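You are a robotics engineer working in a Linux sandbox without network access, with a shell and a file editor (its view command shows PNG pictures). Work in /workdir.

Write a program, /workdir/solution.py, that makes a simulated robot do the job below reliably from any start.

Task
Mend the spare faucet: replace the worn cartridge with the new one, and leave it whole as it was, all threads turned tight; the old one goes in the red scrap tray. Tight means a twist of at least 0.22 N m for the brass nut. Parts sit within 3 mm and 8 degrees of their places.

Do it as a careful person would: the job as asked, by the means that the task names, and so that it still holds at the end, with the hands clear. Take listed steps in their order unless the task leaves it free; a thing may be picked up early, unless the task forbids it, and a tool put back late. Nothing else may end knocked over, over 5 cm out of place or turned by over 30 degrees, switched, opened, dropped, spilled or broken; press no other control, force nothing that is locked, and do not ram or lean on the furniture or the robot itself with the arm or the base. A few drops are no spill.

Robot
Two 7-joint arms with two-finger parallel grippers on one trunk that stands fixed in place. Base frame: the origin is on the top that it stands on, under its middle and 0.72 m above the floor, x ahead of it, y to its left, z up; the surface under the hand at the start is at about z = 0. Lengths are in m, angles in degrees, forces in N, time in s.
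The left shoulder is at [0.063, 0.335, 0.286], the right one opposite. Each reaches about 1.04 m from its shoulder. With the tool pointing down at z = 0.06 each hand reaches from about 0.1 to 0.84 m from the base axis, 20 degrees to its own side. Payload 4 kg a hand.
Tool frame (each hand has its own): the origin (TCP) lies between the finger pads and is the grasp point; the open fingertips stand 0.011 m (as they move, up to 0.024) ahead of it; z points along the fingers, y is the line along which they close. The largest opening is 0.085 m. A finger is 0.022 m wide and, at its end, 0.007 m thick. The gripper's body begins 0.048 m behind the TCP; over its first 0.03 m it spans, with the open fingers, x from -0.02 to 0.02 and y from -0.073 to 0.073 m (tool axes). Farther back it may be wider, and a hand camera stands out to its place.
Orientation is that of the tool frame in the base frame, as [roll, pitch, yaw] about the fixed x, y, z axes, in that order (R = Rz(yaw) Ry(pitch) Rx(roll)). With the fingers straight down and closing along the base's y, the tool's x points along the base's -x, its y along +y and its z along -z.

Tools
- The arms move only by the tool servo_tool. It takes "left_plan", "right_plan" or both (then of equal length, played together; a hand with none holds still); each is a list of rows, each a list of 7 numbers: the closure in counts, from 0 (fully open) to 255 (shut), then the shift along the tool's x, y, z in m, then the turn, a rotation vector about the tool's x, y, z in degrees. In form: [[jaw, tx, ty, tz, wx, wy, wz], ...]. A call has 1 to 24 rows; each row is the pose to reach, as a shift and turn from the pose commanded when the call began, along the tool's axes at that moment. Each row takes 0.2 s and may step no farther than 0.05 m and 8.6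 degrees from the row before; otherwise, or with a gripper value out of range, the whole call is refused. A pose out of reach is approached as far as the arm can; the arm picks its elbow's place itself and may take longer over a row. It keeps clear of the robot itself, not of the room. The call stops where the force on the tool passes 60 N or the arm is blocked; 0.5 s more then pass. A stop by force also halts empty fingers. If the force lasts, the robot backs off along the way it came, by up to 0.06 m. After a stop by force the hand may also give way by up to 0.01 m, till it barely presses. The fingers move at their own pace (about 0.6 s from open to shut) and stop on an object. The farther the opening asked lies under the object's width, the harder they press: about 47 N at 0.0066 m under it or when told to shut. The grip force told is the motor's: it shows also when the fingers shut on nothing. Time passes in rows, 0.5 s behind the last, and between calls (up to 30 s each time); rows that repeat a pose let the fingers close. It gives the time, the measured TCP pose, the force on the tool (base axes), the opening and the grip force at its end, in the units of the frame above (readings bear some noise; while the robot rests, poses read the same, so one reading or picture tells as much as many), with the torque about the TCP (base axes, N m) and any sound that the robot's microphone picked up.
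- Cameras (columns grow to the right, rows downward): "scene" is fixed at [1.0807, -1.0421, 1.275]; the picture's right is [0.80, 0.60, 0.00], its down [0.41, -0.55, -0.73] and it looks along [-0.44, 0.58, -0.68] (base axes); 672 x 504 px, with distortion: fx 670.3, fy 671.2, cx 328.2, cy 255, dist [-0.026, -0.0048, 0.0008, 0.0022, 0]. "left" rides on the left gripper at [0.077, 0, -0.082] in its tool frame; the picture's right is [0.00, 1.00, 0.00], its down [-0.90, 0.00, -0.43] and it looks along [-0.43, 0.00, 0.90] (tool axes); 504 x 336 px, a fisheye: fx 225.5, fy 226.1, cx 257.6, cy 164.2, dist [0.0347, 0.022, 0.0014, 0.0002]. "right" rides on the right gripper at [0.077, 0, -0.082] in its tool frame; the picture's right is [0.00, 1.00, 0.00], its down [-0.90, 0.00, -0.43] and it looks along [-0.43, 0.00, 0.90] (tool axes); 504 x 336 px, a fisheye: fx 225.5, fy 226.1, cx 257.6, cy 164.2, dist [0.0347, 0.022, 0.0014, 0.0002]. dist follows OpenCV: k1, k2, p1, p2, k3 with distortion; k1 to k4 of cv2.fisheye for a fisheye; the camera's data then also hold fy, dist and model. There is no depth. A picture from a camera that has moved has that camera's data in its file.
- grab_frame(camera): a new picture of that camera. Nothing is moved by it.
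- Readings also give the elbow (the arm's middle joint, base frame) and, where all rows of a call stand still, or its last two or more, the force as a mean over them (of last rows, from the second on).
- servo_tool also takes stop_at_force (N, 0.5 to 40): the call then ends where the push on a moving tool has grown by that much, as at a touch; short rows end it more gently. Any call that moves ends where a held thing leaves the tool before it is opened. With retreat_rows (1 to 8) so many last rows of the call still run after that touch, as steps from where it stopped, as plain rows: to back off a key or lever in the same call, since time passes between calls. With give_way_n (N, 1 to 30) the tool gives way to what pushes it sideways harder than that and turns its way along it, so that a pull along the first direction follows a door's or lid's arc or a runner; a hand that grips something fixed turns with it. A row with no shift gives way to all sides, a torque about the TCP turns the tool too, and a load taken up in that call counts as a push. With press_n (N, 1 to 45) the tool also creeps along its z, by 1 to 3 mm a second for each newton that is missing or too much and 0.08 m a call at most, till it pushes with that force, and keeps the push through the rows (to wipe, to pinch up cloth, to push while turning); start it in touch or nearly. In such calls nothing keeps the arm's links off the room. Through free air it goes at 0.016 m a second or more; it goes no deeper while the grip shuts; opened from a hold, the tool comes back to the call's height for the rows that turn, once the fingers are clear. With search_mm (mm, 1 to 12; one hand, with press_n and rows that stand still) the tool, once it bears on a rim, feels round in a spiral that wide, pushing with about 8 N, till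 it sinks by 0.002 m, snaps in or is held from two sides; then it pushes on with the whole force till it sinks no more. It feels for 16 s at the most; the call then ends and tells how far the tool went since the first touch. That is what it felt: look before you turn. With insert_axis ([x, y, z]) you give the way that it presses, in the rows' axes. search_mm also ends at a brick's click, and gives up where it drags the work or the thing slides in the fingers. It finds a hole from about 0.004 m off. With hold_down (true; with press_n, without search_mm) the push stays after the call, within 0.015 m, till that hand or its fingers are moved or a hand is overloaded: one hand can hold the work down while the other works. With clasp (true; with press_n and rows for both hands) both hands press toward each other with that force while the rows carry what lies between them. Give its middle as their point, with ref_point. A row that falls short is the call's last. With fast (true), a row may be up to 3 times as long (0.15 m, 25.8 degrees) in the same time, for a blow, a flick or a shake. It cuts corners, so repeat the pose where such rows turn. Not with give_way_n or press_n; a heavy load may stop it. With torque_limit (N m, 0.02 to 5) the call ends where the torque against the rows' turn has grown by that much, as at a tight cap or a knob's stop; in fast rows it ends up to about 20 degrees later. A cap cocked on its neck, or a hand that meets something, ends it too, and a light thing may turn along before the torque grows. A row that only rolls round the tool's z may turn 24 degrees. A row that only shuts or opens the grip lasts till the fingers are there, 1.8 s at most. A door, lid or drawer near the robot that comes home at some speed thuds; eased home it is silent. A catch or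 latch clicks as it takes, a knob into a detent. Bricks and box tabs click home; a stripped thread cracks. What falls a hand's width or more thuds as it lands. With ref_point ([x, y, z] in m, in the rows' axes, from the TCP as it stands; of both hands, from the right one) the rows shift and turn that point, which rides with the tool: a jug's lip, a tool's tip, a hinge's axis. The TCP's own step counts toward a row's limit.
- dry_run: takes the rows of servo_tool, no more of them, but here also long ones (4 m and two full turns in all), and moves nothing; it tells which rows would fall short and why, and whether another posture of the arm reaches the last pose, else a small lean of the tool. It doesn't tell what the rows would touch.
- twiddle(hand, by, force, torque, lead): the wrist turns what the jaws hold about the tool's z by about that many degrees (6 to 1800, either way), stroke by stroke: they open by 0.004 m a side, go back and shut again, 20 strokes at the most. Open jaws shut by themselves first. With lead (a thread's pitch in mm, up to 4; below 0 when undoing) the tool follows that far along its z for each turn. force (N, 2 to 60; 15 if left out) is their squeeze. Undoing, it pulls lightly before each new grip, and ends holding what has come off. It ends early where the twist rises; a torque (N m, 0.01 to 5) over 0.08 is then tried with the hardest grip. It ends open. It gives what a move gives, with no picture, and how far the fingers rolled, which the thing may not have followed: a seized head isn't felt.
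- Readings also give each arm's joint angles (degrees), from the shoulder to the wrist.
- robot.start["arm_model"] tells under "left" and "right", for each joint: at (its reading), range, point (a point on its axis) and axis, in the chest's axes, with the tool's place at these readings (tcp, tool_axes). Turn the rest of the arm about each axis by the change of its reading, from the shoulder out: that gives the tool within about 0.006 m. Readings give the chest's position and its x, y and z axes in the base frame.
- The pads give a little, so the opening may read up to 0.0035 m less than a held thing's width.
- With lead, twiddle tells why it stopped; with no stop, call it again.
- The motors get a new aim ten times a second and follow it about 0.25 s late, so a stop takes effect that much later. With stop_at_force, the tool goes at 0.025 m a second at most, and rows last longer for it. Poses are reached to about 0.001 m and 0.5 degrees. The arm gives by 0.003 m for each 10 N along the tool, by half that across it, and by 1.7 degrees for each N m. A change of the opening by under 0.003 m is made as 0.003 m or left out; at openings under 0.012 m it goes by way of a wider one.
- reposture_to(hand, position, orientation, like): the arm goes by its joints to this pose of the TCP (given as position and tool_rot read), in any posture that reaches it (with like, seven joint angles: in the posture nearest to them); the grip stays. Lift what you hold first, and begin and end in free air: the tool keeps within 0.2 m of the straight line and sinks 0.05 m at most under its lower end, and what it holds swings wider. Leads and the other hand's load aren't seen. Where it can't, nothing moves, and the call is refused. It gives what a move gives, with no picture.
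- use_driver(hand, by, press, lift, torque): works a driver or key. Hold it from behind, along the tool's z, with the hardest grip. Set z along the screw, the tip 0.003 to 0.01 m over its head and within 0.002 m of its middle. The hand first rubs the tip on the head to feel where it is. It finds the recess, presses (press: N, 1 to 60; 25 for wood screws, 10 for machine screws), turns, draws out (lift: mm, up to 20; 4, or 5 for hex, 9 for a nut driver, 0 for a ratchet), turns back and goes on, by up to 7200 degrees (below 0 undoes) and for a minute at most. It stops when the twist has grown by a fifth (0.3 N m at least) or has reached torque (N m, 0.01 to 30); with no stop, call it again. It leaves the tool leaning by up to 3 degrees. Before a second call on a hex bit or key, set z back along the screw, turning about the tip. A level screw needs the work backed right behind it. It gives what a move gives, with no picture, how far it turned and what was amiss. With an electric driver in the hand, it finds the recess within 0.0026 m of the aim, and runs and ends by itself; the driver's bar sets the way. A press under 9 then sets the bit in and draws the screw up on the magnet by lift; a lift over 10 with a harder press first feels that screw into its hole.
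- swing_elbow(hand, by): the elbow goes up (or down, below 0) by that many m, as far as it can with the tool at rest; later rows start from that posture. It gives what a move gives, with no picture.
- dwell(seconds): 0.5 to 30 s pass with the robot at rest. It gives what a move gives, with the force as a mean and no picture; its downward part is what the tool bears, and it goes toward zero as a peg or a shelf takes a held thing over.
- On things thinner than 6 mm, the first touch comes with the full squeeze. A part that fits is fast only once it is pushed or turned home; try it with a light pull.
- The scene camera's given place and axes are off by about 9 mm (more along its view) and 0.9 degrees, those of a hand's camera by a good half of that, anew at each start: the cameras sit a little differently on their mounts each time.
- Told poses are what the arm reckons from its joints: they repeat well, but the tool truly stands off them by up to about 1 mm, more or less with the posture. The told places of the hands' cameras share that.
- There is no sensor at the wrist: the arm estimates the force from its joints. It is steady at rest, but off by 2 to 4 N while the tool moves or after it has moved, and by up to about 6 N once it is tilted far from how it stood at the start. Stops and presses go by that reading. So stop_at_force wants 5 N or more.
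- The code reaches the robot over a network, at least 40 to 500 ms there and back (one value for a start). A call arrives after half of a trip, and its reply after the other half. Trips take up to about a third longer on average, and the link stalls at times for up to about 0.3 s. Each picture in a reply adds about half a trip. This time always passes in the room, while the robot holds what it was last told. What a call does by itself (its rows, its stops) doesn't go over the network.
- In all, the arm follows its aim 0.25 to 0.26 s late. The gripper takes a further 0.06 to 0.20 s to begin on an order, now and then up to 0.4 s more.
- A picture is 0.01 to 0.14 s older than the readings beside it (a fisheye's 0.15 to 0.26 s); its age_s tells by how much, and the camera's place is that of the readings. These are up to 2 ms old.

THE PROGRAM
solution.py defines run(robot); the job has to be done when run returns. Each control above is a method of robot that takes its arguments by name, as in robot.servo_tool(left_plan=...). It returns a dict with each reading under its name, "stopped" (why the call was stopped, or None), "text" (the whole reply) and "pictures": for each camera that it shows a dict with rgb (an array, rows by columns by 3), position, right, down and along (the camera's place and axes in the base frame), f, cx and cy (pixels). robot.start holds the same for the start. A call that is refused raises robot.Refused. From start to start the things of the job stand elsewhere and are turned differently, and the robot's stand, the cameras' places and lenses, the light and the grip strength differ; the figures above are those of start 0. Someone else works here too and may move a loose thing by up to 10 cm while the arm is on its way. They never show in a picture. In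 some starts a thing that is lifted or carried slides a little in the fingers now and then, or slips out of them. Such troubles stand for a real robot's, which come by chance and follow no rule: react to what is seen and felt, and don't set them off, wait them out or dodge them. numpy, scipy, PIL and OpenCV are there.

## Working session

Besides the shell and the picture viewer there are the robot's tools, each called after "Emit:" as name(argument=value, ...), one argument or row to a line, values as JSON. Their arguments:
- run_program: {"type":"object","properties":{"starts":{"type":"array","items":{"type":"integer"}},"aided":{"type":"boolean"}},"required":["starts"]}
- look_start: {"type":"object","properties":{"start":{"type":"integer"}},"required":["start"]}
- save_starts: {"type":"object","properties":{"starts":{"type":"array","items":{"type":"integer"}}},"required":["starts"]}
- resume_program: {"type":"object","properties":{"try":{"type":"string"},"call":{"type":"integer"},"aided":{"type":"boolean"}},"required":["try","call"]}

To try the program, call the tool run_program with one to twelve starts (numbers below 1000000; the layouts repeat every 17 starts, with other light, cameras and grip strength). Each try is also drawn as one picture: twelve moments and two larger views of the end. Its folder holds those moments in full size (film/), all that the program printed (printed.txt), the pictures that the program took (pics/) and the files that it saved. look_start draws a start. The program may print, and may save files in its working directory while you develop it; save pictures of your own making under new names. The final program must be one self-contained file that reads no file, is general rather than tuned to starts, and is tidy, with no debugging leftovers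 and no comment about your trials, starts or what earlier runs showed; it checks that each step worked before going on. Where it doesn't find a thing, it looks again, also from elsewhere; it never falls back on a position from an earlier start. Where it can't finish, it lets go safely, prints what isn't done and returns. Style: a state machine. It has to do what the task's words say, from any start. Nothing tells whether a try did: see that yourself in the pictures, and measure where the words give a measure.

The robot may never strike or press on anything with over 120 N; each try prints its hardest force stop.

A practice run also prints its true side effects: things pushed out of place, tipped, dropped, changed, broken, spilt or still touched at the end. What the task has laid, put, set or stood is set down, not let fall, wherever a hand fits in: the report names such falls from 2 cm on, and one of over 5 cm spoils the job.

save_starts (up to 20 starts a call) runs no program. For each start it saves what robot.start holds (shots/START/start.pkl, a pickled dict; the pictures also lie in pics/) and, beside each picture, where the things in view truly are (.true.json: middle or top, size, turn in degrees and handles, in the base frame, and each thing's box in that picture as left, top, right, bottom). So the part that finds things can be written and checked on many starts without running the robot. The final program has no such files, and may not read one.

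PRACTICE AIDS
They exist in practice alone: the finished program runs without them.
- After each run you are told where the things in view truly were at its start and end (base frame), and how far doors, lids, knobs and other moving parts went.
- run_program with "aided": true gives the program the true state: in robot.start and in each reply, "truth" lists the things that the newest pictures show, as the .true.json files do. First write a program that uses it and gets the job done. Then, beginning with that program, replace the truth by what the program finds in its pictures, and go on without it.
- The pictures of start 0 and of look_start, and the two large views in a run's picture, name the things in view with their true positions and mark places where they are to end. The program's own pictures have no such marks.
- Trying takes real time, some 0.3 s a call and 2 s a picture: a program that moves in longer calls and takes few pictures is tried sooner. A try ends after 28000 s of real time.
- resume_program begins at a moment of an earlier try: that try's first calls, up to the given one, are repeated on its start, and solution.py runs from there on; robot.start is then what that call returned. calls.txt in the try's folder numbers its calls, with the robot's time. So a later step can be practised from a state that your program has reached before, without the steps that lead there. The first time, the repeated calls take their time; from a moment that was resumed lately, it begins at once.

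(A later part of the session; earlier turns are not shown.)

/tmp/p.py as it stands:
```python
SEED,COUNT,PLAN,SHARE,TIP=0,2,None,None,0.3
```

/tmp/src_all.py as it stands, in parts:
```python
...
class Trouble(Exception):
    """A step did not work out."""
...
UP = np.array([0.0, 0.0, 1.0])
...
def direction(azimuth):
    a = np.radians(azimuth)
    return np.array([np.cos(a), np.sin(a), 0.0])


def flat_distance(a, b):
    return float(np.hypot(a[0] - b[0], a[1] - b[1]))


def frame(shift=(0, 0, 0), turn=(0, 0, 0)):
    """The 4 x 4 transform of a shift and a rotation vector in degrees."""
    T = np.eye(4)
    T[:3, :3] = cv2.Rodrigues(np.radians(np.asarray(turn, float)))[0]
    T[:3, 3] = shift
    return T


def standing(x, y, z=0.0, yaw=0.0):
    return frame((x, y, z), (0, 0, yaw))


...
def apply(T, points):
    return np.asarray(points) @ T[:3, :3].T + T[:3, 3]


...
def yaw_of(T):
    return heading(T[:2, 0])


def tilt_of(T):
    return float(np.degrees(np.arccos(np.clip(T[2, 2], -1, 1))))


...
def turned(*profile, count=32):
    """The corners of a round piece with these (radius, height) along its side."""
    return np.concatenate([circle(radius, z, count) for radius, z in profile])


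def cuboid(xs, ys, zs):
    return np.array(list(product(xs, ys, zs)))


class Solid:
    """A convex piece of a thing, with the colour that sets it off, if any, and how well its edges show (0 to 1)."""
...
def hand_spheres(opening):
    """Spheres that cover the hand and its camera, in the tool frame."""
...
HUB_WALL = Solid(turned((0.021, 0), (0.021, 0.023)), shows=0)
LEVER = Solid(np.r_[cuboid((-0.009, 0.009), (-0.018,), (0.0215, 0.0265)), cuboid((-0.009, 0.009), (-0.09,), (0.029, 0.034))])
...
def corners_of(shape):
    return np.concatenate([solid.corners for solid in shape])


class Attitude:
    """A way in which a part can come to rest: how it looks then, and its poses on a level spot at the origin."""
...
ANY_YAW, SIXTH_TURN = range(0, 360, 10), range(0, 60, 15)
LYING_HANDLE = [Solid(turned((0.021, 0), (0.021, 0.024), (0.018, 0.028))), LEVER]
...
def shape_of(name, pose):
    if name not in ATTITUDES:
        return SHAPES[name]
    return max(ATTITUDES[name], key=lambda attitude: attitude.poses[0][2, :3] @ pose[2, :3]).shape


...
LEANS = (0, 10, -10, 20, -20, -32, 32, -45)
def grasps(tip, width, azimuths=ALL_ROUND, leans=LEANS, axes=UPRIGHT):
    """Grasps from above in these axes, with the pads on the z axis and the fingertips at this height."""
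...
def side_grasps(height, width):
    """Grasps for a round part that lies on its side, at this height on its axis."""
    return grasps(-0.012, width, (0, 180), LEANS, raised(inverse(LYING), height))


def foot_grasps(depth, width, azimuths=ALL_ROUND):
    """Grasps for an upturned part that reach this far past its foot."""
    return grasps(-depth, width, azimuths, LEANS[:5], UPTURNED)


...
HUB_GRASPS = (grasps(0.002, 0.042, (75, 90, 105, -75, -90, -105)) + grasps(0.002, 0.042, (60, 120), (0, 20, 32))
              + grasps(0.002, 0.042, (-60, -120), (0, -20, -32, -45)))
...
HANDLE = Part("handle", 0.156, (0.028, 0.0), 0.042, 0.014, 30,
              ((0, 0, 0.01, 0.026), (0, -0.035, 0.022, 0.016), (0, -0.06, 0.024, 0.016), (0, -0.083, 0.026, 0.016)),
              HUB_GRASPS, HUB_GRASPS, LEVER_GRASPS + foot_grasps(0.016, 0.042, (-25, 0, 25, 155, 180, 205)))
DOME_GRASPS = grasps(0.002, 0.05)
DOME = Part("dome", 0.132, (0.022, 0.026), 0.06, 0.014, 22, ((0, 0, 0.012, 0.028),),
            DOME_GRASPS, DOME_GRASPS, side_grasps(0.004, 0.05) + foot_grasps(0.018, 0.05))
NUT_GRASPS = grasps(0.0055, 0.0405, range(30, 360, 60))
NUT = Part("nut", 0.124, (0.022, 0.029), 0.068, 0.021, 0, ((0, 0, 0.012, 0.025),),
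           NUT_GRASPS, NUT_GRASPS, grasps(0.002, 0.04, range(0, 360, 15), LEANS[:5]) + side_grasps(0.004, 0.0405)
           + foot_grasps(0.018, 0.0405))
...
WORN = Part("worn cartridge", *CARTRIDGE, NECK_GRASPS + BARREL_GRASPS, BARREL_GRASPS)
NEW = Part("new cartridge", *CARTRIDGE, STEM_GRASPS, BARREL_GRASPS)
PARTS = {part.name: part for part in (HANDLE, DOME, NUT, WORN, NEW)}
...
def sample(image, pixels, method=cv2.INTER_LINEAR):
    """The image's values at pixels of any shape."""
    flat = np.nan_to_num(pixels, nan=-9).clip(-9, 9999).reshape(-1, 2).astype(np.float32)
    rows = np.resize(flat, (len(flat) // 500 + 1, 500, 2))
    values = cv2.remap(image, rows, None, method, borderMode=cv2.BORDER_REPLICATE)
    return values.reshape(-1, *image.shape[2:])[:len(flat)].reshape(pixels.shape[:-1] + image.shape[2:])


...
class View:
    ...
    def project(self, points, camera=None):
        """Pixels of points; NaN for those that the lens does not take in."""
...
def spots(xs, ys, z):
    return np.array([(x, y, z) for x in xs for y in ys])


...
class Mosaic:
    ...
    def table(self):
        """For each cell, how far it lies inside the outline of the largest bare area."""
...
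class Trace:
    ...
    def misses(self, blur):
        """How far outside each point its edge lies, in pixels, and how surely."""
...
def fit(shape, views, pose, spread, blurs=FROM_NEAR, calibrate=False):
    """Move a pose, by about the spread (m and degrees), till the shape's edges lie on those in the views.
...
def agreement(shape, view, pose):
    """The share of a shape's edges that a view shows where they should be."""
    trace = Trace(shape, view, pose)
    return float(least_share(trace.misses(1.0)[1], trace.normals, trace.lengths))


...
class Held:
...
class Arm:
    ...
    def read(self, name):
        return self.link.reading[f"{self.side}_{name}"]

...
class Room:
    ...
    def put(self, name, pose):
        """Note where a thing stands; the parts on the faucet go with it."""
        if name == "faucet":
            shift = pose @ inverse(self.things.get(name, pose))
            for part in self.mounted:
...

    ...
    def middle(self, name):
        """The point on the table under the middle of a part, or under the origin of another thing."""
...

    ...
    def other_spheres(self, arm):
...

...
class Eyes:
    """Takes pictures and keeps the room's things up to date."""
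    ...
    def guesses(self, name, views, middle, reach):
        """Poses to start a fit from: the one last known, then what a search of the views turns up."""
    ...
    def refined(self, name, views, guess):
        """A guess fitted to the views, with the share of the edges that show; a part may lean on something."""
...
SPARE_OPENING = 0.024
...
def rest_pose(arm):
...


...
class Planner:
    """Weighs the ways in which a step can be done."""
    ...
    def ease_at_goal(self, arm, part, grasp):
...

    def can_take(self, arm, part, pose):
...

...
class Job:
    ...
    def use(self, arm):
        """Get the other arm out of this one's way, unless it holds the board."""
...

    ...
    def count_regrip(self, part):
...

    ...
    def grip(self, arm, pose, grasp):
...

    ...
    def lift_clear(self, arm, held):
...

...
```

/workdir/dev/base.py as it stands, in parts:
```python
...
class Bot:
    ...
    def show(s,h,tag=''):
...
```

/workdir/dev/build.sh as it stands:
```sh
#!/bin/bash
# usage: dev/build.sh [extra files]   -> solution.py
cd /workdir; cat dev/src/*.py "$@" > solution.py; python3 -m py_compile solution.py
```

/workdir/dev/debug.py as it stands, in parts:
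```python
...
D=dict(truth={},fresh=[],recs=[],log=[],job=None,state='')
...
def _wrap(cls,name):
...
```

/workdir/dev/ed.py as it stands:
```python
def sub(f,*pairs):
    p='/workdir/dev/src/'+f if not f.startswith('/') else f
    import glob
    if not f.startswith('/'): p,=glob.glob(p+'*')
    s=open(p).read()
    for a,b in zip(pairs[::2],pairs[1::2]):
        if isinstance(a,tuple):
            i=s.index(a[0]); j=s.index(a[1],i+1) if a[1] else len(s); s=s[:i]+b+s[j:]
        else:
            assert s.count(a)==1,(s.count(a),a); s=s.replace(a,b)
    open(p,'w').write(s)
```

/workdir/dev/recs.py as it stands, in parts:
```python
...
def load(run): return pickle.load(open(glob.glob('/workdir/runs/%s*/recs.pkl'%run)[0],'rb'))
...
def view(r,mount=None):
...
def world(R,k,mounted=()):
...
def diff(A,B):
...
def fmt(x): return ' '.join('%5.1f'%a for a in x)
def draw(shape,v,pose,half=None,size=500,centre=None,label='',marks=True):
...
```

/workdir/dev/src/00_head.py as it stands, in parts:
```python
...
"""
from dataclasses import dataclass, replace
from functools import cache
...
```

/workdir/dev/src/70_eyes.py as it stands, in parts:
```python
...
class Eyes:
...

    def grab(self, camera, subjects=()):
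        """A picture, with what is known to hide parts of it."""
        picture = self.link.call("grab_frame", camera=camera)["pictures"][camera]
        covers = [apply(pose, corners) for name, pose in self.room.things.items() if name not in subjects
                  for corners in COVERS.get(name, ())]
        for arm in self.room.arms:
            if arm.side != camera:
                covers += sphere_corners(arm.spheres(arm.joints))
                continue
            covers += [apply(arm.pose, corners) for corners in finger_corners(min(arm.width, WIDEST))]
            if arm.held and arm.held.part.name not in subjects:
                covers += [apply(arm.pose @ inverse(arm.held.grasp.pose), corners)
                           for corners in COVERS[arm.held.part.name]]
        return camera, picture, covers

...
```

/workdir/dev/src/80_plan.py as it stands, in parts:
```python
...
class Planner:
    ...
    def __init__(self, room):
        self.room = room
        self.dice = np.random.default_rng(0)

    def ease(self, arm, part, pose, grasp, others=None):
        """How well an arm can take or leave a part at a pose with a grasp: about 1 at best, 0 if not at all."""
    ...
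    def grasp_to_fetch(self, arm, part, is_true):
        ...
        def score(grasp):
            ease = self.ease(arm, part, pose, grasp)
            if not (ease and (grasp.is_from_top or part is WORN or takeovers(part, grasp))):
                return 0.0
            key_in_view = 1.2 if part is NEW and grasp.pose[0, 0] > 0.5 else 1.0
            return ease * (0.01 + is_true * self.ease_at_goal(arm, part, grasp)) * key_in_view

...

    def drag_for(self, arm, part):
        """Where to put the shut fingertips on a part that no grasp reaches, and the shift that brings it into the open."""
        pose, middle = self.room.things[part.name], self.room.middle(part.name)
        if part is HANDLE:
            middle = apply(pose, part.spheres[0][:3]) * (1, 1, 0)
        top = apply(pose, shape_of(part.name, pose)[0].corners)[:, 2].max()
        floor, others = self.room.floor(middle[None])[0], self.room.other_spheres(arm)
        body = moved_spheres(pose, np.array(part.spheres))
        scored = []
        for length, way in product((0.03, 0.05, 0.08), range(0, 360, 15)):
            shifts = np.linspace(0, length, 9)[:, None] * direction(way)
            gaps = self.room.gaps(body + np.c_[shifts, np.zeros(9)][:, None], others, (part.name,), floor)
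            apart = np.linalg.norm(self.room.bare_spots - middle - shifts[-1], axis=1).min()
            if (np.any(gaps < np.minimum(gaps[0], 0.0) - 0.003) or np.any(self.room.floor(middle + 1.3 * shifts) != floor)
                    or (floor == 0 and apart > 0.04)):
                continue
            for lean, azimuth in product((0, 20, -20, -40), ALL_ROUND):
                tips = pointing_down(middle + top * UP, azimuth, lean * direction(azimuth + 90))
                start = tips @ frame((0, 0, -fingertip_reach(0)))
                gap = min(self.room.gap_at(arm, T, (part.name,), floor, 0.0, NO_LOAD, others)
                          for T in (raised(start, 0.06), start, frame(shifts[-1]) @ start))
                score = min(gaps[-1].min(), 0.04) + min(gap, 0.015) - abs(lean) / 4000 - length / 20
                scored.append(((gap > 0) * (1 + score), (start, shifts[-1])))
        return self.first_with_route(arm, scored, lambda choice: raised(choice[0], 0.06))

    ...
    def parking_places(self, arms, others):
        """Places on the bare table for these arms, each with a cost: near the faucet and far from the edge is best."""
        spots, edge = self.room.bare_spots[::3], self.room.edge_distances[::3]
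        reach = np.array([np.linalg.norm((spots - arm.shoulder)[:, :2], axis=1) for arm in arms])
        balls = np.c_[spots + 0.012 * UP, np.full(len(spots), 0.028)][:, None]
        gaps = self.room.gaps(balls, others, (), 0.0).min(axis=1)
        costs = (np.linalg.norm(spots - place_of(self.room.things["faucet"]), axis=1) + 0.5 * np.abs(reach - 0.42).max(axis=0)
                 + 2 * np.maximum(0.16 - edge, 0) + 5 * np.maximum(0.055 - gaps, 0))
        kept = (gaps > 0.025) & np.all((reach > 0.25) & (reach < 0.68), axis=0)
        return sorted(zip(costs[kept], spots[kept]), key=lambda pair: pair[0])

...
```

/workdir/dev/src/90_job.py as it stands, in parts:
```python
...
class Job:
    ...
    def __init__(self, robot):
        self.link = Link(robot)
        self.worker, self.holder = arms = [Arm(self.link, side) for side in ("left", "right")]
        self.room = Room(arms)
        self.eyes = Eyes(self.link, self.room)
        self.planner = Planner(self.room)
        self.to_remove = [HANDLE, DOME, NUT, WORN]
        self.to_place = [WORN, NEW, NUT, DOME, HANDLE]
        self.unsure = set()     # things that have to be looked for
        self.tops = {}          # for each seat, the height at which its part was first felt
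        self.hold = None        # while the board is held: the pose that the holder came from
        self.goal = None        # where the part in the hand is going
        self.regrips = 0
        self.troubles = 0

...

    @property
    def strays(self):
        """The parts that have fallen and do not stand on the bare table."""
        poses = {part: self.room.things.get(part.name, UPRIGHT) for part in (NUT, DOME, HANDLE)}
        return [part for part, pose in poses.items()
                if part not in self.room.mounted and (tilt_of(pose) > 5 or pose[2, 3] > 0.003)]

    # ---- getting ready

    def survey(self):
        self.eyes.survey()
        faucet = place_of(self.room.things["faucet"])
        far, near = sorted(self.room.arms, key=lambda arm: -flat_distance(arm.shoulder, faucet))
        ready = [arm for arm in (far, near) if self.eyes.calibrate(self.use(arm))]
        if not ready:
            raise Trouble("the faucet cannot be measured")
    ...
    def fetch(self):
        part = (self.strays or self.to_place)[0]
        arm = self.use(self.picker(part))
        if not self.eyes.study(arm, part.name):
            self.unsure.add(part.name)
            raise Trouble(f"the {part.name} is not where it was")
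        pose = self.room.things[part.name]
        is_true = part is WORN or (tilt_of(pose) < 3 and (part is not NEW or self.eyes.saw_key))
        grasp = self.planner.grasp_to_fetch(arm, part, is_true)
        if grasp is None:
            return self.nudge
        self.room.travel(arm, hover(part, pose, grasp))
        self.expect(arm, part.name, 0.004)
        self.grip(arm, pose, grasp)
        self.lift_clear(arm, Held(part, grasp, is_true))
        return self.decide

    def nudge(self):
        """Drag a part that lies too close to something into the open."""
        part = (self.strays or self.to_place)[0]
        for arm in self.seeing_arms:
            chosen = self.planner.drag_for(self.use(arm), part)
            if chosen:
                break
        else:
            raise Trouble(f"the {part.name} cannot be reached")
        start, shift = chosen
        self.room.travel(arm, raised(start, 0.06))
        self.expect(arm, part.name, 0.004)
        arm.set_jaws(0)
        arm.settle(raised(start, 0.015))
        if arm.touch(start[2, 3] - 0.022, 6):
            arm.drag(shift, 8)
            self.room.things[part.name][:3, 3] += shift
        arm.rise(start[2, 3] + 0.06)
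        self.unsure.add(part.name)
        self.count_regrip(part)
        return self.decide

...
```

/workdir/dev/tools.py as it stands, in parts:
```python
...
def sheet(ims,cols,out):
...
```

View /tmp/s.png

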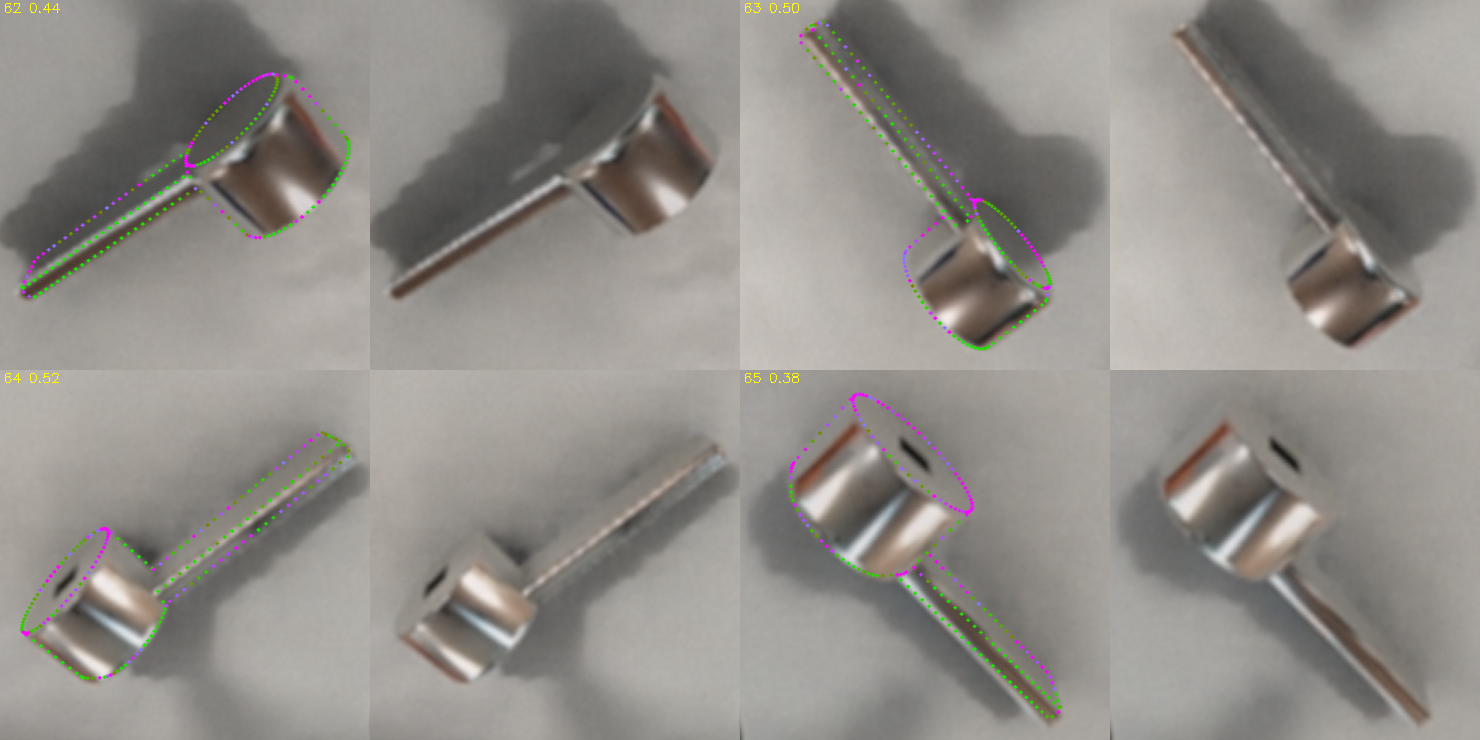

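```bash
cd /workdir && cat > /tmp/t.py <<'E'
import sys,time; sys.path.insert(0,'/workdir/dev')
from recs import *
R=load('047_start184')
pose=R[66]['things']['handle']; print(np.round(pose,2))
def make(side,span=60,top=0.026,low=0.002,th=0.0035,wall=0.0,sock=True):
    arc=[(side*0.021*np.cos(a),0.021*np.sin(a),z) for a in np.radians(np.linspace(-span,span,11)) for z in (0,top)]
    lever=np.r_[cuboid((side*low,side*0.009),(-0.018,),(0.024-th,0.024+th)),cuboid((side*low,side*0.009),(-0.09,),(0.0315-th,0.0315+th))]
    return [Solid(np.array(arc)),Solid(lever)]
near=[view(R[k]) for k in (62,63,64,65)]; far=[view(R[k]) for k in (22,23,24,25)]; far2=[view(R[k]) for k in (54,55,56,57)]
side=np.sign(pose[2,0])
def ev(sh):
    out=[]
    for vs in (near,far,far2):
        T=fit(sh,vs,pose,(0.004,0.004,0,0,0,5)); out.append('%.2f (%s)'%(np.median([agreement(sh,v,T) for v in vs]),fmt(diff(pose,T))))
    return ' '.join(out)
print('old',ev(LYING_HANDLE))
for span in (45,55,65,75):
  for low,th in ((0.002,0.0035),(0.007,0.003),(0.006,0.0025),(0.0085,0.003),(0.0085,0.002)):
    print(span,low,th,ev(make(side,span,low=low,th=th)))
E
python3 /tmp/t.py
```

```text
[[ 0.13 -0.95 -0.28  0.6 ]
 [-0.04  0.28 -0.96 -0.48]
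 [ 0.99  0.13  0.    0.02]
 [ 0.    0.    0.    1.  ]]
old 0.47 ( -0.0   0.0   0.0  -0.0  -0.0   0.0) 0.44 (  0.1  -0.6  -0.4   1.4   0.2   0.0) 0.46 (  0.1  -1.0  -0.5   1.0   0.1   0.0)
45 0.002 0.0035 0.50 ( -0.1   1.0   0.9  -0.1  -0.0  -0.0) 0.48 ( -0.2   1.3   0.7   1.7   0.2   0.0) 0.50 ( -0.1   0.6   0.9   1.7   0.2  -0.0)
45 0.007 0.003 0.51 ( -0.1   1.0   0.8  -0.1  -0.0   0.0) 0.52 ( -0.2   1.5   0.9   1.5   0.2   0.0) 0.53 ( -0.1   0.6   1.2   1.5   0.2   0.0)
45 0.006 0.0025 0.52 ( -0.2   1.2   1.0   0.4   0.1   0.0) 0.52 ( -0.2   1.6   1.0   1.7   0.2   0.0) 0.53 ( -0.1   0.6   1.3   1.7   0.2   0.0)
45 0.0085 0.003 0.51 ( -0.1   1.0   0.9   0.0   0.0   0.0) 0.53 ( -0.2   1.5   1.0   1.5   0.2   0.0) 0.53 ( -0.1   0.6   1.2   1.5   0.2   0.0)
45 0.0085 0.002 0.53 ( -0.2   1.2   0.9   0.8   0.1   0.0) 0.54 ( -0.2   1.6   1.3   2.1   0.3   0.0) 0.54 ( -0.1   1.1   1.5   2.0   0.3   0.0)
55 0.002 0.0035 0.49 ( -0.0   0.2   0.5  -0.4  -0.1   0.0) 0.53 ( -0.1   0.6   0.5   1.5   0.2   0.0) 0.54 ( -0.0   0.0   0.5   1.3   0.2   0.0)
55 0.007 0.003 0.54 ( -0.0   0.2   0.5  -0.5  -0.1   0.0) 0.54 ( -0.1   0.6   0.7   1.3   0.2   0.0) 0.57 (  0.0  -0.1   0.8   1.2   0.2   0.0)
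55 0.006 0.0025 0.55 ( -0.1   0.4   0.6   0.0   0.0   0.0) 0.53 ( -0.1   0.7   0.8   1.5   0.2   0.0) 0.56 ( -0.0   0.0   0.9   1.3   0.2   0.0)
55 0.0085 0.003 0.54 ( -0.0   0.2   0.5  -0.3  -0.0   0.0) 0.54 ( -0.1   0.6   0.8   1.3   0.2   0.0) 0.56 (  0.0  -0.1   0.9   1.1   0.2   0.0)
55 0.0085 0.002 0.58 ( -0.1   0.7   0.6   0.5   0.1   0.0) 0.53 ( -0.1   0.8   1.0   1.8   0.2   0.0) 0.57 ( -0.0   0.2   1.1   1.6   0.2   0.0)
65 0.002 0.0035 0.52 (  0.0  -0.3   0.3  -0.7  -0.1   0.0) 0.55 (  0.0  -0.0   0.3   1.3   0.2   0.0) 0.57 (  0.1  -0.7   0.4   1.2   0.2  -0.0)
65 0.007 0.003 0.54 (  0.0  -0.4   0.2  -0.8  -0.1   0.0) 0.56 (  0.0  -0.0   0.6   1.1   0.1  -0.0) 0.61 (  0.1  -0.7   0.7   1.0   0.1   0.0)
65 0.006 0.0025 0.53 (  0.0  -0.2   0.4  -0.3  -0.0   0.0) 0.55 ( -0.0   0.1   0.7   1.4   0.2  -0.0) 0.57 (  0.1  -0.6   0.7   1.3   0.2   0.0)
65 0.0085 0.003 0.55 (  0.0  -0.3   0.3  -0.6  -0.1  -0.0) 0.57 ( -0.0   0.0   0.7   1.1   0.1  -0.0) 0.58 (  0.1  -0.6   0.8   1.1   0.1   0.0)
65 0.0085 0.002 0.55 (  0.0  -0.1   0.4   0.2   0.0   0.0) 0.59 ( -0.0   0.2   0.9   1.8   0.2   0.0) 0.62 (  0.0  -0.3   0.9   1.6   0.2   0.0)
75 0.002 0.0035 0.45 (  0.2  -1.4   0.5  -0.6  -0.1  -0.0) 0.50 (  0.1  -1.1   0.4   1.2   0.2   0.0) 0.53 (  0.2  -1.3   0.4   1.2   0.2   0.0)
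75 0.007 0.003 0.50 (  0.2  -1.5   0.4  -0.8  -0.1   0.0) 0.52 (  0.1  -1.1   0.8   1.1   0.1   0.0) 0.54 (  0.2  -1.3   0.8   1.1   0.1   0.0)
75 0.006 0.0025 0.50 (  0.2  -1.3   0.6  -0.2  -0.0   0.0) 0.52 (  0.1  -1.0   0.8   1.3   0.2   0.0) 0.53 (  0.2  -1.2   0.9   1.2   0.2  -0.0)
75 0.0085 0.003 0.51 (  0.2  -1.4   0.5  -0.6  -0.1   0.0) 0.52 (  0.1  -1.1   0.9   1.1   0.1   0.0) 0.53 (  0.2  -1.2   0.9   1.1   0.1   0.0)
75 0.0085 0.002 0.50 (  0.1  -1.1   0.7   0.3   0.0   0.0) 0.50 (  0.1  -1.0   0.9   1.7   0.2   0.0) 0.53 (  0.1  -1.1   1.0   1.6   0.2   0.0)
```

```bash
cd /workdir && python3 - <<'E'
import sys; sys.path.insert(0,'dev')
from ed import sub
sub('20_', 
'''LYING_HANDLE = [Solid(turned((0.021, 0), (0.021, 0.024), (0.018, 0.028))), LEVER]
''','',
'''UPRIGHT, UPTURNED, LYING =''','''def lying_handle(side):
    """Of a handle with its x side up (1) or down (-1), only the faces on top show."""
    band = np.array([side * 0.021 * direction(a) + z * UP for a in range(-60, 61, 12) for z in (0, 0.026)])
    edge = np.c_[side * (0.008 + LEVER.corners[:, 0] / 9), LEVER.corners[:, 1:]]
    return Attitude([Solid(band), Solid(edge), HUB_WALL], LYING @ standing(0, 0, 0, 90 - side * 97.5), ANY_YAW)


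UPRIGHT, UPTURNED, LYING =''',
'''frame(turn=(184, 0, 0)), ANY_YAW)]
              + [Attitude(LYING_HANDLE, LYING @ standing(0, 0, 0, roll), ANY_YAW) for roll in (-7.5, 187.5)],''',
'''frame(turn=(184, 0, 0)), ANY_YAW),
               lying_handle(1), lying_handle(-1)],''',
"    -0.008, 0.005, (90, 270)","    -0.008, 0.008, (90, 270)")
E
dev/build.sh && cat > /tmp/t.py <<'E'
import sys,time; sys.path.insert(0,'/workdir/dev')
from recs import *
from multiprocessing import Pool
R=load('047_start184')
link,arms,room=world(R,22,[WORN,NUT,DOME]); eyes=Eyes(link,room); mid=room.middle('handle')
def f(k):
    t=time.process_time(); vs=[view(R[i]) for i in range(k-4,k)]; room.things=dict(R[k-1]['things'])
    m=np.mean([v.tool[:3,3] for v in vs],axis=0)*(1,1,0)
    if k in(26,58): m=mid
    out=[eyes.refined('handle',vs,g) for g in eyes.guesses('handle',vs,m,0.2 if k<60 else 0)]
    return k,np.round(m,2),[(round(s,2),np.round(T[:2,3],2).tolist(),round(tilt_of(T))) for s,T in out],round(time.process_time()-t)
with Pool(4) as p:
    for r in p.imap(f,(26,30,34,38,42,46,50,58,62,66)): print(*r)
E
nproc; python3 /tmp/t.py | sed 's/np.float64//g'
```

```text
2
26 [ 0.43 -0.51  0.  ] [((0.04), [0.43, -0.48], 0), ((0.56), [0.6, -0.48], 90), ((0.18), [0.58, -0.51], 0), ((0.33), [0.38, -0.49], 176), ((0.2), [0.53, -0.51], 80), ((0.2), [0.39, -0.51], 176), ((0.25), [0.58, -0.51], 0)] 35
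30 [ 0.68 -0.51  0.  ] [((0.04), [0.42, -0.47], 0), ((0.52), [0.6, -0.48], 90), ((0.36), [0.6, -0.49], 0), ((0.32), [0.6, -0.48], 176), ((0.22), [0.55, -0.51], 90), ((0.23), [0.51, -0.54], 0), ((0.23), [0.49, -0.45], 90)] 28
34 [ 0.56 -0.3   0.  ] [((0.0), [0.43, -0.48], 0), ((0.31), [0.49, -0.47], 176), ((0.49), [0.6, -0.48], 90), ((0.14), [0.41, -0.47], 90), ((0.38), [0.59, -0.49], 0), ((0.23), [0.47, -0.4], 0), ((0.22), [0.62, -0.05], 90)] 22
38 [ 0.31 -0.3   0.  ] [((0.02), [0.43, -0.48], 0), ((0.33), [0.29, -0.21], 90), ((0.33), [0.32, -0.19], 90), ((0.33), [0.22, -0.25], 90), ((0.22), [0.24, -0.1], 176), ((0.25), [0.3, -0.22], 0), ((0.34), [0.27, -0.23], 90)] 36
42 [ 0.18 -0.51  0.  ] [((0.04), [0.43, -0.48], 0), ((0.34), [0.01, -0.44], 90), ((0.33), [0.39, -0.49], 176), ((0.29), [0.38, -0.48], 176), ((0.31), [0.35, -0.58], 90), ((0.21), [0.31, -0.52], 0), ((0.28), [0.26, -0.7], 91)] 39
46 [ 0.31 -0.73  0.  ] [((0.05), [0.43, -0.47], 0), ((0.33), [0.35, -0.58], 90), ((0.3), [0.33, -0.59], 176), ((0.22), [0.33, -0.59], 0), ((0.32), [0.28, -0.73], 90), ((0.19), [0.33, -0.52], 90), ((0.26), [0.46, -0.84], 90)] 40
50 [ 0.56 -0.73  0.  ] [((0.05), [0.43, -0.47], 0), ((0.27), [0.59, -0.53], 176), ((0.36), [0.36, -0.77], 176), ((0.2), [0.66, -0.54], 0), ((0.35), [0.38, -0.78], 176), ((0.36), [0.32, -0.73], 176), ((0.23), [0.55, -0.52], 90)] 35
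58 [ 0.43 -0.51  0.  ] [((0.03), [0.42, -0.47], 0), ((0.59), [0.6, -0.48], 90), ((0.28), [0.38, -0.49], 176), ((0.19), [0.52, -0.51], 90), ((0.34), [0.59, -0.51], 4), ((0.21), [0.58, -0.52], 176), ((0.23), [0.58, -0.51], 0)] 34
62 [ 0.63 -0.5   0.  ] [((0.6), [0.6, -0.48], 90), ((0.58), [0.6, -0.48], 90), ((0.32), [0.6, -0.48], 0), ((0.27), [0.6, -0.48], 176), ((0.33), [0.59, -0.5], 90)] 1
66 [ 0.63 -0.5   0.  ] [((0.58), [0.6, -0.48], 90), ((0.56), [0.6, -0.48], 90), ((0.35), [0.6, -0.48], 0), ((0.26), [0.6, -0.48], 176), ((0.24), [0.59, -0.5], 90)] 1
```

```bash
cd /workdir && python3 - <<'E'
import sys; sys.path.insert(0,'dev')
from ed import sub
sub('00_', "from dataclasses", "from collections import Counter\nfrom dataclasses")
sub('80_',
"        self.dice = np.random.default_rng(0)\n", "        self.dice = np.random.default_rng(0)\n        self.misses = Counter()     # how often each grasp has failed\n",
"is_true * self.ease_at_goal(arm, part, grasp)) * key_in_view", "is_true * self.ease_at_goal(arm, part, grasp)) * key_in_view / (1 + self.misses[grasp])",
"kept = (gaps > 0.025) & np.all(", "kept = (gaps > 0.025) & (spots[:, 0] > arms[0].shoulder[0]) & np.all(",
)
sub('90_',
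"        self.tops = {} ", "        self.in_the_way = set()     # loose parts that keep the hand from another one\n        self.tops = {} ",
('        """The parts that have fallen and do not', '    # ---- getting ready'),
'''        """The parts to move first: those in the way, and those that have fallen and do not stand on the bare table."""
        poses = {part: self.room.things.get(part.name, UPRIGHT) for part in (NUT, DOME, HANDLE)}
        return list(self.in_the_way) + [part for part, pose in poses.items()
                                        if part not in self.room.mounted and (tilt_of(pose) > 5 or pose[2, 3] > 0.003)]

''',
'''        self.grip(arm, pose, grasp)
        self.lift_clear(arm, Held(part, grasp, is_true))
        return self.decide
''','''        self.planner.misses[grasp] += 1
        self.grip(arm, pose, grasp)
        self.planner.misses[grasp] -= 1
        self.in_the_way.discard(part)
        self.lift_clear(arm, Held(part, grasp, is_true))
        return self.decide
''',
'''        if grasp is None:
            return self.nudge
''','''        if grasp is None:
            return self.make_room
''',
'''    def nudge(self):''','''    def make_room(self):
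        """Have another part taken away where it keeps the hand from the one that is due."""
        part = (self.strays or self.to_place)[0]
        blocker = None if self.in_the_way else self.planner.blocker(self.seeing_arms, part)
        if blocker is None:
            return self.nudge
        self.in_the_way.add(blocker)
        if blocker is WORN and WORN not in self.to_place:
            self.to_place.append(WORN)
        return self.decide

    def nudge(self):''')
sub('80_',
'''    def drag_for(self''','''    def blocker(self, arms, part):
        """A loose part without which this one could be taken, or None."""
        things = self.room.things
        for other in PARTS.values():
            if other is not part and other not in self.room.mounted and other.name in things:
                pose = things.pop(other.name)
                is_freed = any(self.can_take(arm, part, things[part.name]) for arm in arms)
                things[other.name] = pose
                if is_freed and any(self.can_take(arm, other, pose) for arm in arms):
                    return other
        return None

    def drag_for(self''')
E
dev/build.sh && cat > /tmp/t.py <<'E'
import sys,time; sys.path.insert(0,'/workdir/dev')
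from recs import *
R=load('047_start195'); link,arms,room=world(R,80,[]); p=Planner(room)
l,r=arms; put(r,rest_pose(r))
print({k:np.round(v[:3,3],3).tolist()+[round(yaw_of(v)),round(tilt_of(v))] for k,v in room.things.items()})
t=time.time(); b=p.blocker(arms,NEW); print(b and b.name,time.time()-t, [p.can_take(a,NEW,room.things[NEW.name]) for a in arms])
room.things.pop(WORN.name); print([p.can_take(a,NEW,room.things[NEW.name]) for a in arms])
E
python3 /tmp/t.py
```

```text
{'leaflet': [0.47, 0.21, 0.0, 0, 0], 'red tray': [0.33, -0.17, 0.0, 90, 0], 'faucet': [0.613, 0.009, 0.0, 5, 0], 'white tray': [0.21, -0.13, 0.0, 0, 0], 'handle': [0.48, -0.16, 0.0, -14, 0], 'dome': [-0.181, 0.179, 0.0, 2, 0], 'nut': [0.45, 0.01, 0.0, -2, 0], 'worn cartridge': [0.331, -0.171, 0.001, 120, 0], 'new cartridge': [0.336, -0.138, 0.024, 178, 90]}
None 0.15111565589904785 [False, False]
[False, False]
```

```bash
cd /workdir && cat > /tmp/t.py <<'E'
import sys,time; sys.path.insert(0,'/workdir/dev')
from recs import *
R=load('047_start195')
ims=[]; n='new cartridge'
for k in (77,78,79,80):
    r=R[k]; v=view(r); pose=R[81]['things'][n]; sh=shape_of(n,pose)
    ims+= [draw(sh,v,pose,size=370,half=70,label='%d %.2f'%(k,agreement(sh,v,pose)))]
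sheet(ims[:8],4,'/tmp/s.png'); print(R[80]['truth'][n],np.round(pose,3),R[80]['truth']['red scrap tray'],np.round(R[80]['things']['red tray'],3))
E
python3 /tmp/t.py
```

```text
{'name': 'new cartridge', 'centre': [0.333, -0.14, 0.022], 'size': [0.037, 0.035, 0.082], 'yaw': -91.0, 'tilt': 90, 'foot_top_z': [-0.002, 0.046]} [[-0.    -0.027  1.     0.336]
 [ 0.    -1.    -0.027 -0.137]
 [ 1.     0.     0.     0.024]
 [ 0.     0.     0.     1.   ]] {'name': 'red scrap tray', 'centre': [0.337, -0.174, 0.018], 'size': [0.15, 0.12, 0.035], 'yaw': -90.0, 'tilt': 0, 'foot_top_z': [0.0, 0.035]} [[ 0.   -1.    0.    0.33]
 [ 1.    0.    0.   -0.17]
 [ 0.    0.    1.    0.  ]
 [ 0.    0.    0.    1.  ]]
```

View /tmp/s.png

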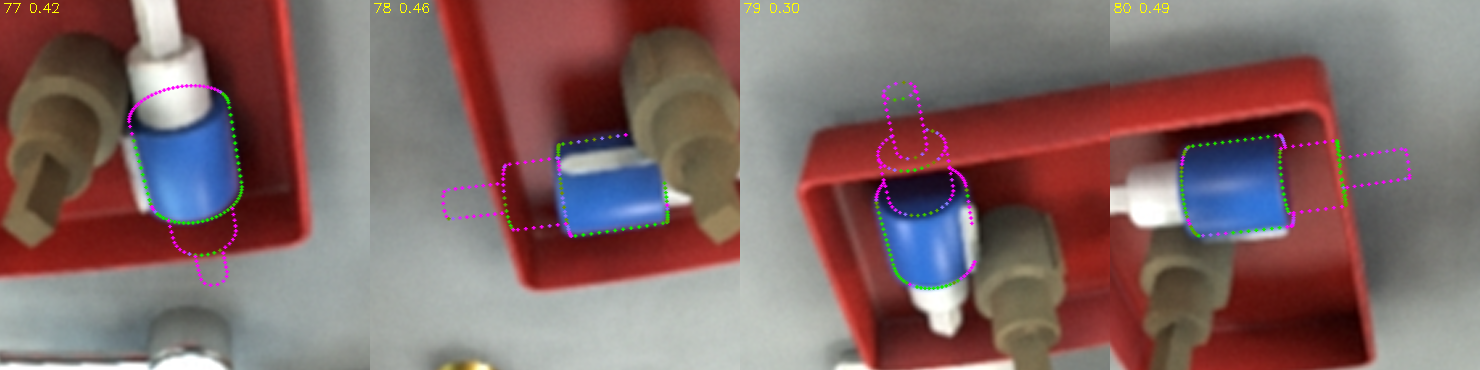

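```bash
cd /workdir && python3 - <<'E'
import sys; sys.path.insert(0,'dev')
from ed import sub
sub('70_', ('def right_way_round','class Eyes'),
'''def right_way_round(views, pose):
    """The new cartridge lying at a pose, or turned end for end: its neck is white, its foot is not."""
    def white_at_neck(T):
        points = apply(T, np.outer((0.043, 0.048, 0.053), UP))
        return np.mean([sample(view.rgb, view.project(points)).min(axis=1) for view in views])

    return max(pose, pose @ frame((0, 0, 0.0408), (180, 0, 0)), key=white_at_neck)


''')
E
dev/build.sh && cat > /tmp/t.py <<'E'
import sys,time; sys.path.insert(0,'/workdir/dev')
from recs import *
n='new cartridge'
for f in sorted(glob.glob('/workdir/runs/04*/recs.pkl')):
    run=f.split('/')[-2]; R=load(run)
    ks=[k for k in range(4,len(R)) if all(n in R[i]['subjects'] for i in range(k-4,k)) and n in R[k]['things'] and tilt_of(R[k]['things'][n])>45 and not np.allclose(R[k]['things'][n],R[k-1]['things'].get(n,0))]
    for k in ks[:3]:
        vs=[view(R[i]) for i in range(k-4,k)]; pose=R[k]['things'][n]; out=[]
        for T in (pose,pose@frame((0,0,0.0408),(180,0,0))):
            pts=apply(T,np.outer((0.043,0.048,0.053),UP))
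            out.append('%.2f d%.0f'%(np.mean([sample(v.rgb,v.project(pts)).min(axis=1) for v in vs]),1000*flat_distance(apply(T,(0,0,0.041)),R[k-1]['truth'][n]['centre'])))
        print(run,k,out)
    del R
R=load('047_start195'); link,arms,room=world(R,80,[]); p=Planner(room)
l,r=arms; put(r,rest_pose(r)); room.things[n]=room.things[n]@frame((0,0,0.0408),(180,0,0))
t=time.time(); b=p.blocker(arms,NEW); print(b and b.name,time.time()-t, [p.can_take(a,NEW,room.things[NEW.name]) for a in arms])
room.things.pop(WORN.name); print([p.can_take(a,NEW,room.things[NEW.name]) for a in arms])
E
python3 /tmp/t.py
```

```text
041_start172 83 ['0.72 d44', '1.23 d3']
041_start172 87 ['0.70 d44', '1.22 d3']
047_start195 69 ['0.35 d44', '0.82 d4']
047_start195 73 ['0.33 d44', '0.83 d4']
047_start195 77 ['0.33 d44', '0.86 d4']
None 0.14206790924072266 [False, False]
[False, False]
```

```bash
cd /workdir && grep -n "SPARE_OPENING" dev/src/*.py && python3 - <<'E'
import sys,re,glob; sys.path.insert(0,'dev')
from ed import sub
sub('80_', "SPARE_OPENING = 0.024\n", "",
"hand_spheres(each.width + spare)) for spare in (0, SPARE_OPENING)])", "hand_spheres(opening)) for opening in (each.width, each.opening)])",
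"grasp.width + SPARE_OPENING", "grasp.opening",
('    def blocker(self','    def drag_for'),
'''    def neighbour(self, part):
        """The loose part that lies nearest to this one, or None if none is near."""
        apart = {other: flat_distance(self.room.middle(other.name), self.room.middle(part.name))
                 for other in PARTS.values() if other is not part and other not in self.room.mounted}
        return min((other for other in apart if apart[other] < 0.13), key=apart.get, default=None)

''')
sub('18_', "HALF_PAD = 0.011\n", "HALF_PAD = 0.011\nSPARE_OPENING = 0.024\n")
sub('20_', '''    lean: float         # of the hand, toward the camera's side

''','''    lean: float         # of the hand, toward the camera's side
    spare: float = SPARE_OPENING

    @property
    def opening(self):
        return self.width + self.spare

''',
'''@dataclass(frozen=True, eq=False)
class Part:''','''def snug(*lists):
    """The same grasps with the jaws opened less, for where there is little room."""
    return [replace(grasp, spare=0.012) for each in lists for grasp in each]


@dataclass(frozen=True, eq=False)
class Part:''',
"# to pick it up when it has fallen over", "# to pick it up when it has fallen over or lies in a tight spot",
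"LEVER_GRASPS + foot_grasps(0.016, 0.042, (-25, 0, 25, 155, 180, 205)))", "LEVER_GRASPS + snug(HUB_GRASPS, foot_grasps(0.016, 0.042, (-25, 0, 25, 155, 180, 205))))",
"side_grasps(0.004, 0.05) + foot_grasps(0.018, 0.05))", "snug(DOME_GRASPS, side_grasps(0.004, 0.05), foot_grasps(0.018, 0.05)))",
'''NUT_GRASPS, NUT_GRASPS, grasps(0.002, 0.04, range(0, 360, 15), LEANS[:5]) + side_grasps(0.004, 0.0405)
           + foot_grasps(0.018, 0.0405))''','''NUT_GRASPS, NUT_GRASPS,
           snug(grasps(0.002, 0.04, range(0, 360, 15), LEANS[:5]), side_grasps(0.004, 0.0405), foot_grasps(0.018, 0.0405)))''',
"BARREL_GRASPS = side_grasps(0.016, 0.035)", "BARREL_GRASPS = snug(side_grasps(0.016, 0.035))")
p,=glob.glob('dev/src/90_*'); s=open(p).read()
s=re.sub(r'(grasp|taken)\.width \+ SPARE_OPENING',r'\1.opening',s); open(p,'w').write(s)
sub('90_', "            return self.make_room\n", "            return self.nudge\n",
('    def make_room','    def nudge'), '',
'''        else:
            raise Trouble(f"the {part.name} cannot be reached")
''','''        else:
            return self.make_room
''',
'''    def put_by(self):''','''    def make_room(self):
        """Have the part taken away that lies next to one that cannot be reached."""
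        part = self.due
        neighbour = self.planner.neighbour(part)
        if neighbour is None or self.in_the_way:
            self.in_the_way = None
            raise Trouble(f"the {part.name} cannot be reached")
        self.in_the_way = neighbour
        if neighbour is WORN and WORN not in self.to_place:
            self.to_place.append(WORN)
        self.count_regrip(part)
        return self.decide

    def put_by(self):''',
"        self.in_the_way = set()     # loose parts that keep the hand from another one\n", "        self.in_the_way = None  # a loose part that keeps the hand from another one\n",
('        """The parts to move first','    # ---- getting ready'),
'''        """The parts to move first: one that is in the way, and those that do not stand on the bare table."""
        poses = {part: self.room.things.get(part.name, UPRIGHT) for part in (NUT, DOME, HANDLE)}
        return [self.in_the_way] * bool(self.in_the_way) + [
            part for part, pose in poses.items() if part not in self.room.mounted and (tilt_of(pose) > 5 or pose[2, 3] > 0.003)]

    @property
    def due(self):
        """The part to pick up next."""
        return (self.strays or self.to_place)[0]

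''',
'''        part = (self.strays or self.to_place)[0]
        arm = self.use(self.picker''','''        part = self.due
        arm = self.use(self.picker''',
'''        part = (self.strays or self.to_place)[0]
        for arm in''','''        part = self.due
        for arm in''',
"        self.in_the_way.discard(part)\n","        self.in_the_way = None\n",
'''        self.unsure.add(part.name)

    def lift_clear''','''        self.unsure.add(part.name)
        if flat_distance(place, self.room.middle("red tray")) < 0.15:
            self.unsure.add("red tray")

    def lift_clear''')
E
dev/build.sh && cat > /tmp/t.py <<'E'
import sys,time; sys.path.insert(0,'/workdir/dev')
from recs import *
n='new cartridge'
R=load('047_start195'); link,arms,room=world(R,80,[]); p=Planner(room)
l,r=arms; put(r,rest_pose(r)); room.things[n]=room.things[n]@frame((0,0,0.0408),(180,0,0)); room.things['red tray']=standing(0.337,-0.174,0,90)
print(p.neighbour(NEW).name,[p.can_take(a,NEW,room.things[NEW.name]) for a in arms], p.drag_for(l,NEW))
room.things.pop(WORN.name); print([p.can_take(a,NEW,room.things[NEW.name]) for a in arms],p.drag_for(l,NEW))
E
python3 /tmp/t.py
```

```text
dev/src/80_plan.py:6:SPARE_OPENING = 0.024
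dev/src/80_plan.py:32:    hands = [np.concatenate([moved_spheres(each.pose, hand_spheres(each.width + spare)) for spare in (0, SPARE_OPENING)])
dev/src/80_plan.py:60:        spheres = np.array([arm.spheres(joints, grasp.width + SPARE_OPENING, NO_LOAD) for joints in postures])
dev/src/90_job.py:267:        taker.set_jaws(taken.width + SPARE_OPENING)
dev/src/90_job.py:278:            leaver.set_jaws(grasp.width + SPARE_OPENING)
dev/src/90_job.py:423:                    arm.set_jaws(min(max(arm.width + SPARE_OPENING, arm.opening), WIDEST))
dev/src/90_job.py:538:        arm.set_jaws(grasp.width + SPARE_OPENING)
dev/src/90_job.py:558:        arm.held, arm.opening = None, min(grasp.width + SPARE_OPENING, WIDEST)
dev/src/90_job.py:578:        arm.set_jaws(grasp.width + SPARE_OPENING)
worn cartridge [False, False] None
[False, False] (array([[ 1.        ,  0.        ,  0.        ,  0.33400568],
       [ 0.        , -1.        ,  0.        , -0.13826819],
       [ 0.        ,  0.        , -1.        ,  0.06373554],
       [ 0.        ,  0.        ,  0.        ,  1.        ]]), array([-0.00776457, -0.02897777,  0.        ]))
```

```bash
cd /workdir && python3 - <<'E'
import sys; sys.path.insert(0,'dev')
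from ed import sub
sub('80_', '''        top = apply(pose, shape_of(part.name, pose)[0].corners)[:, 2].max()
        floor, others = self.room.floor(middle[None])[0], self.room.other_spheres(arm)
''','''        top = apply(pose, corners_of(shape_of(part.name, pose)))[:, 2].max()
        floor, others = self.room.floor(middle[None])[0], self.room.other_spheres(arm)
        if top - floor > 0.06:
            return None
''', '''"""Where to put the shut fingertips on a part that no grasp reaches, and the shift that brings it into the open."""''',
'''"""Where to put the shut fingertips on a low part, and the shift that brings it into the open; or None."""''')
E
cat >> dev/exp_drop.py <<'E'
MOST_TROUBLES=40
@_wrap(Job,'recover')
def _(old,s):
    T=[l.split('TROUBLE')[1][:25] for l in D['log'] if 'TROUBLE' in l]
    if len(T)>=4 and len(set(T[-4:]))==1 and 'emul' not in T[-1]: print('STUCK'); return None
    return old(s)
E
echo "SEED,COUNT,PLAN,SHARE,TIP=1,8,None,None,0.35" > /tmp/p.py && dev/build.sh dev/debug.py dev/exp_drop.py /tmp/p.py
```

```text
(no output)
```

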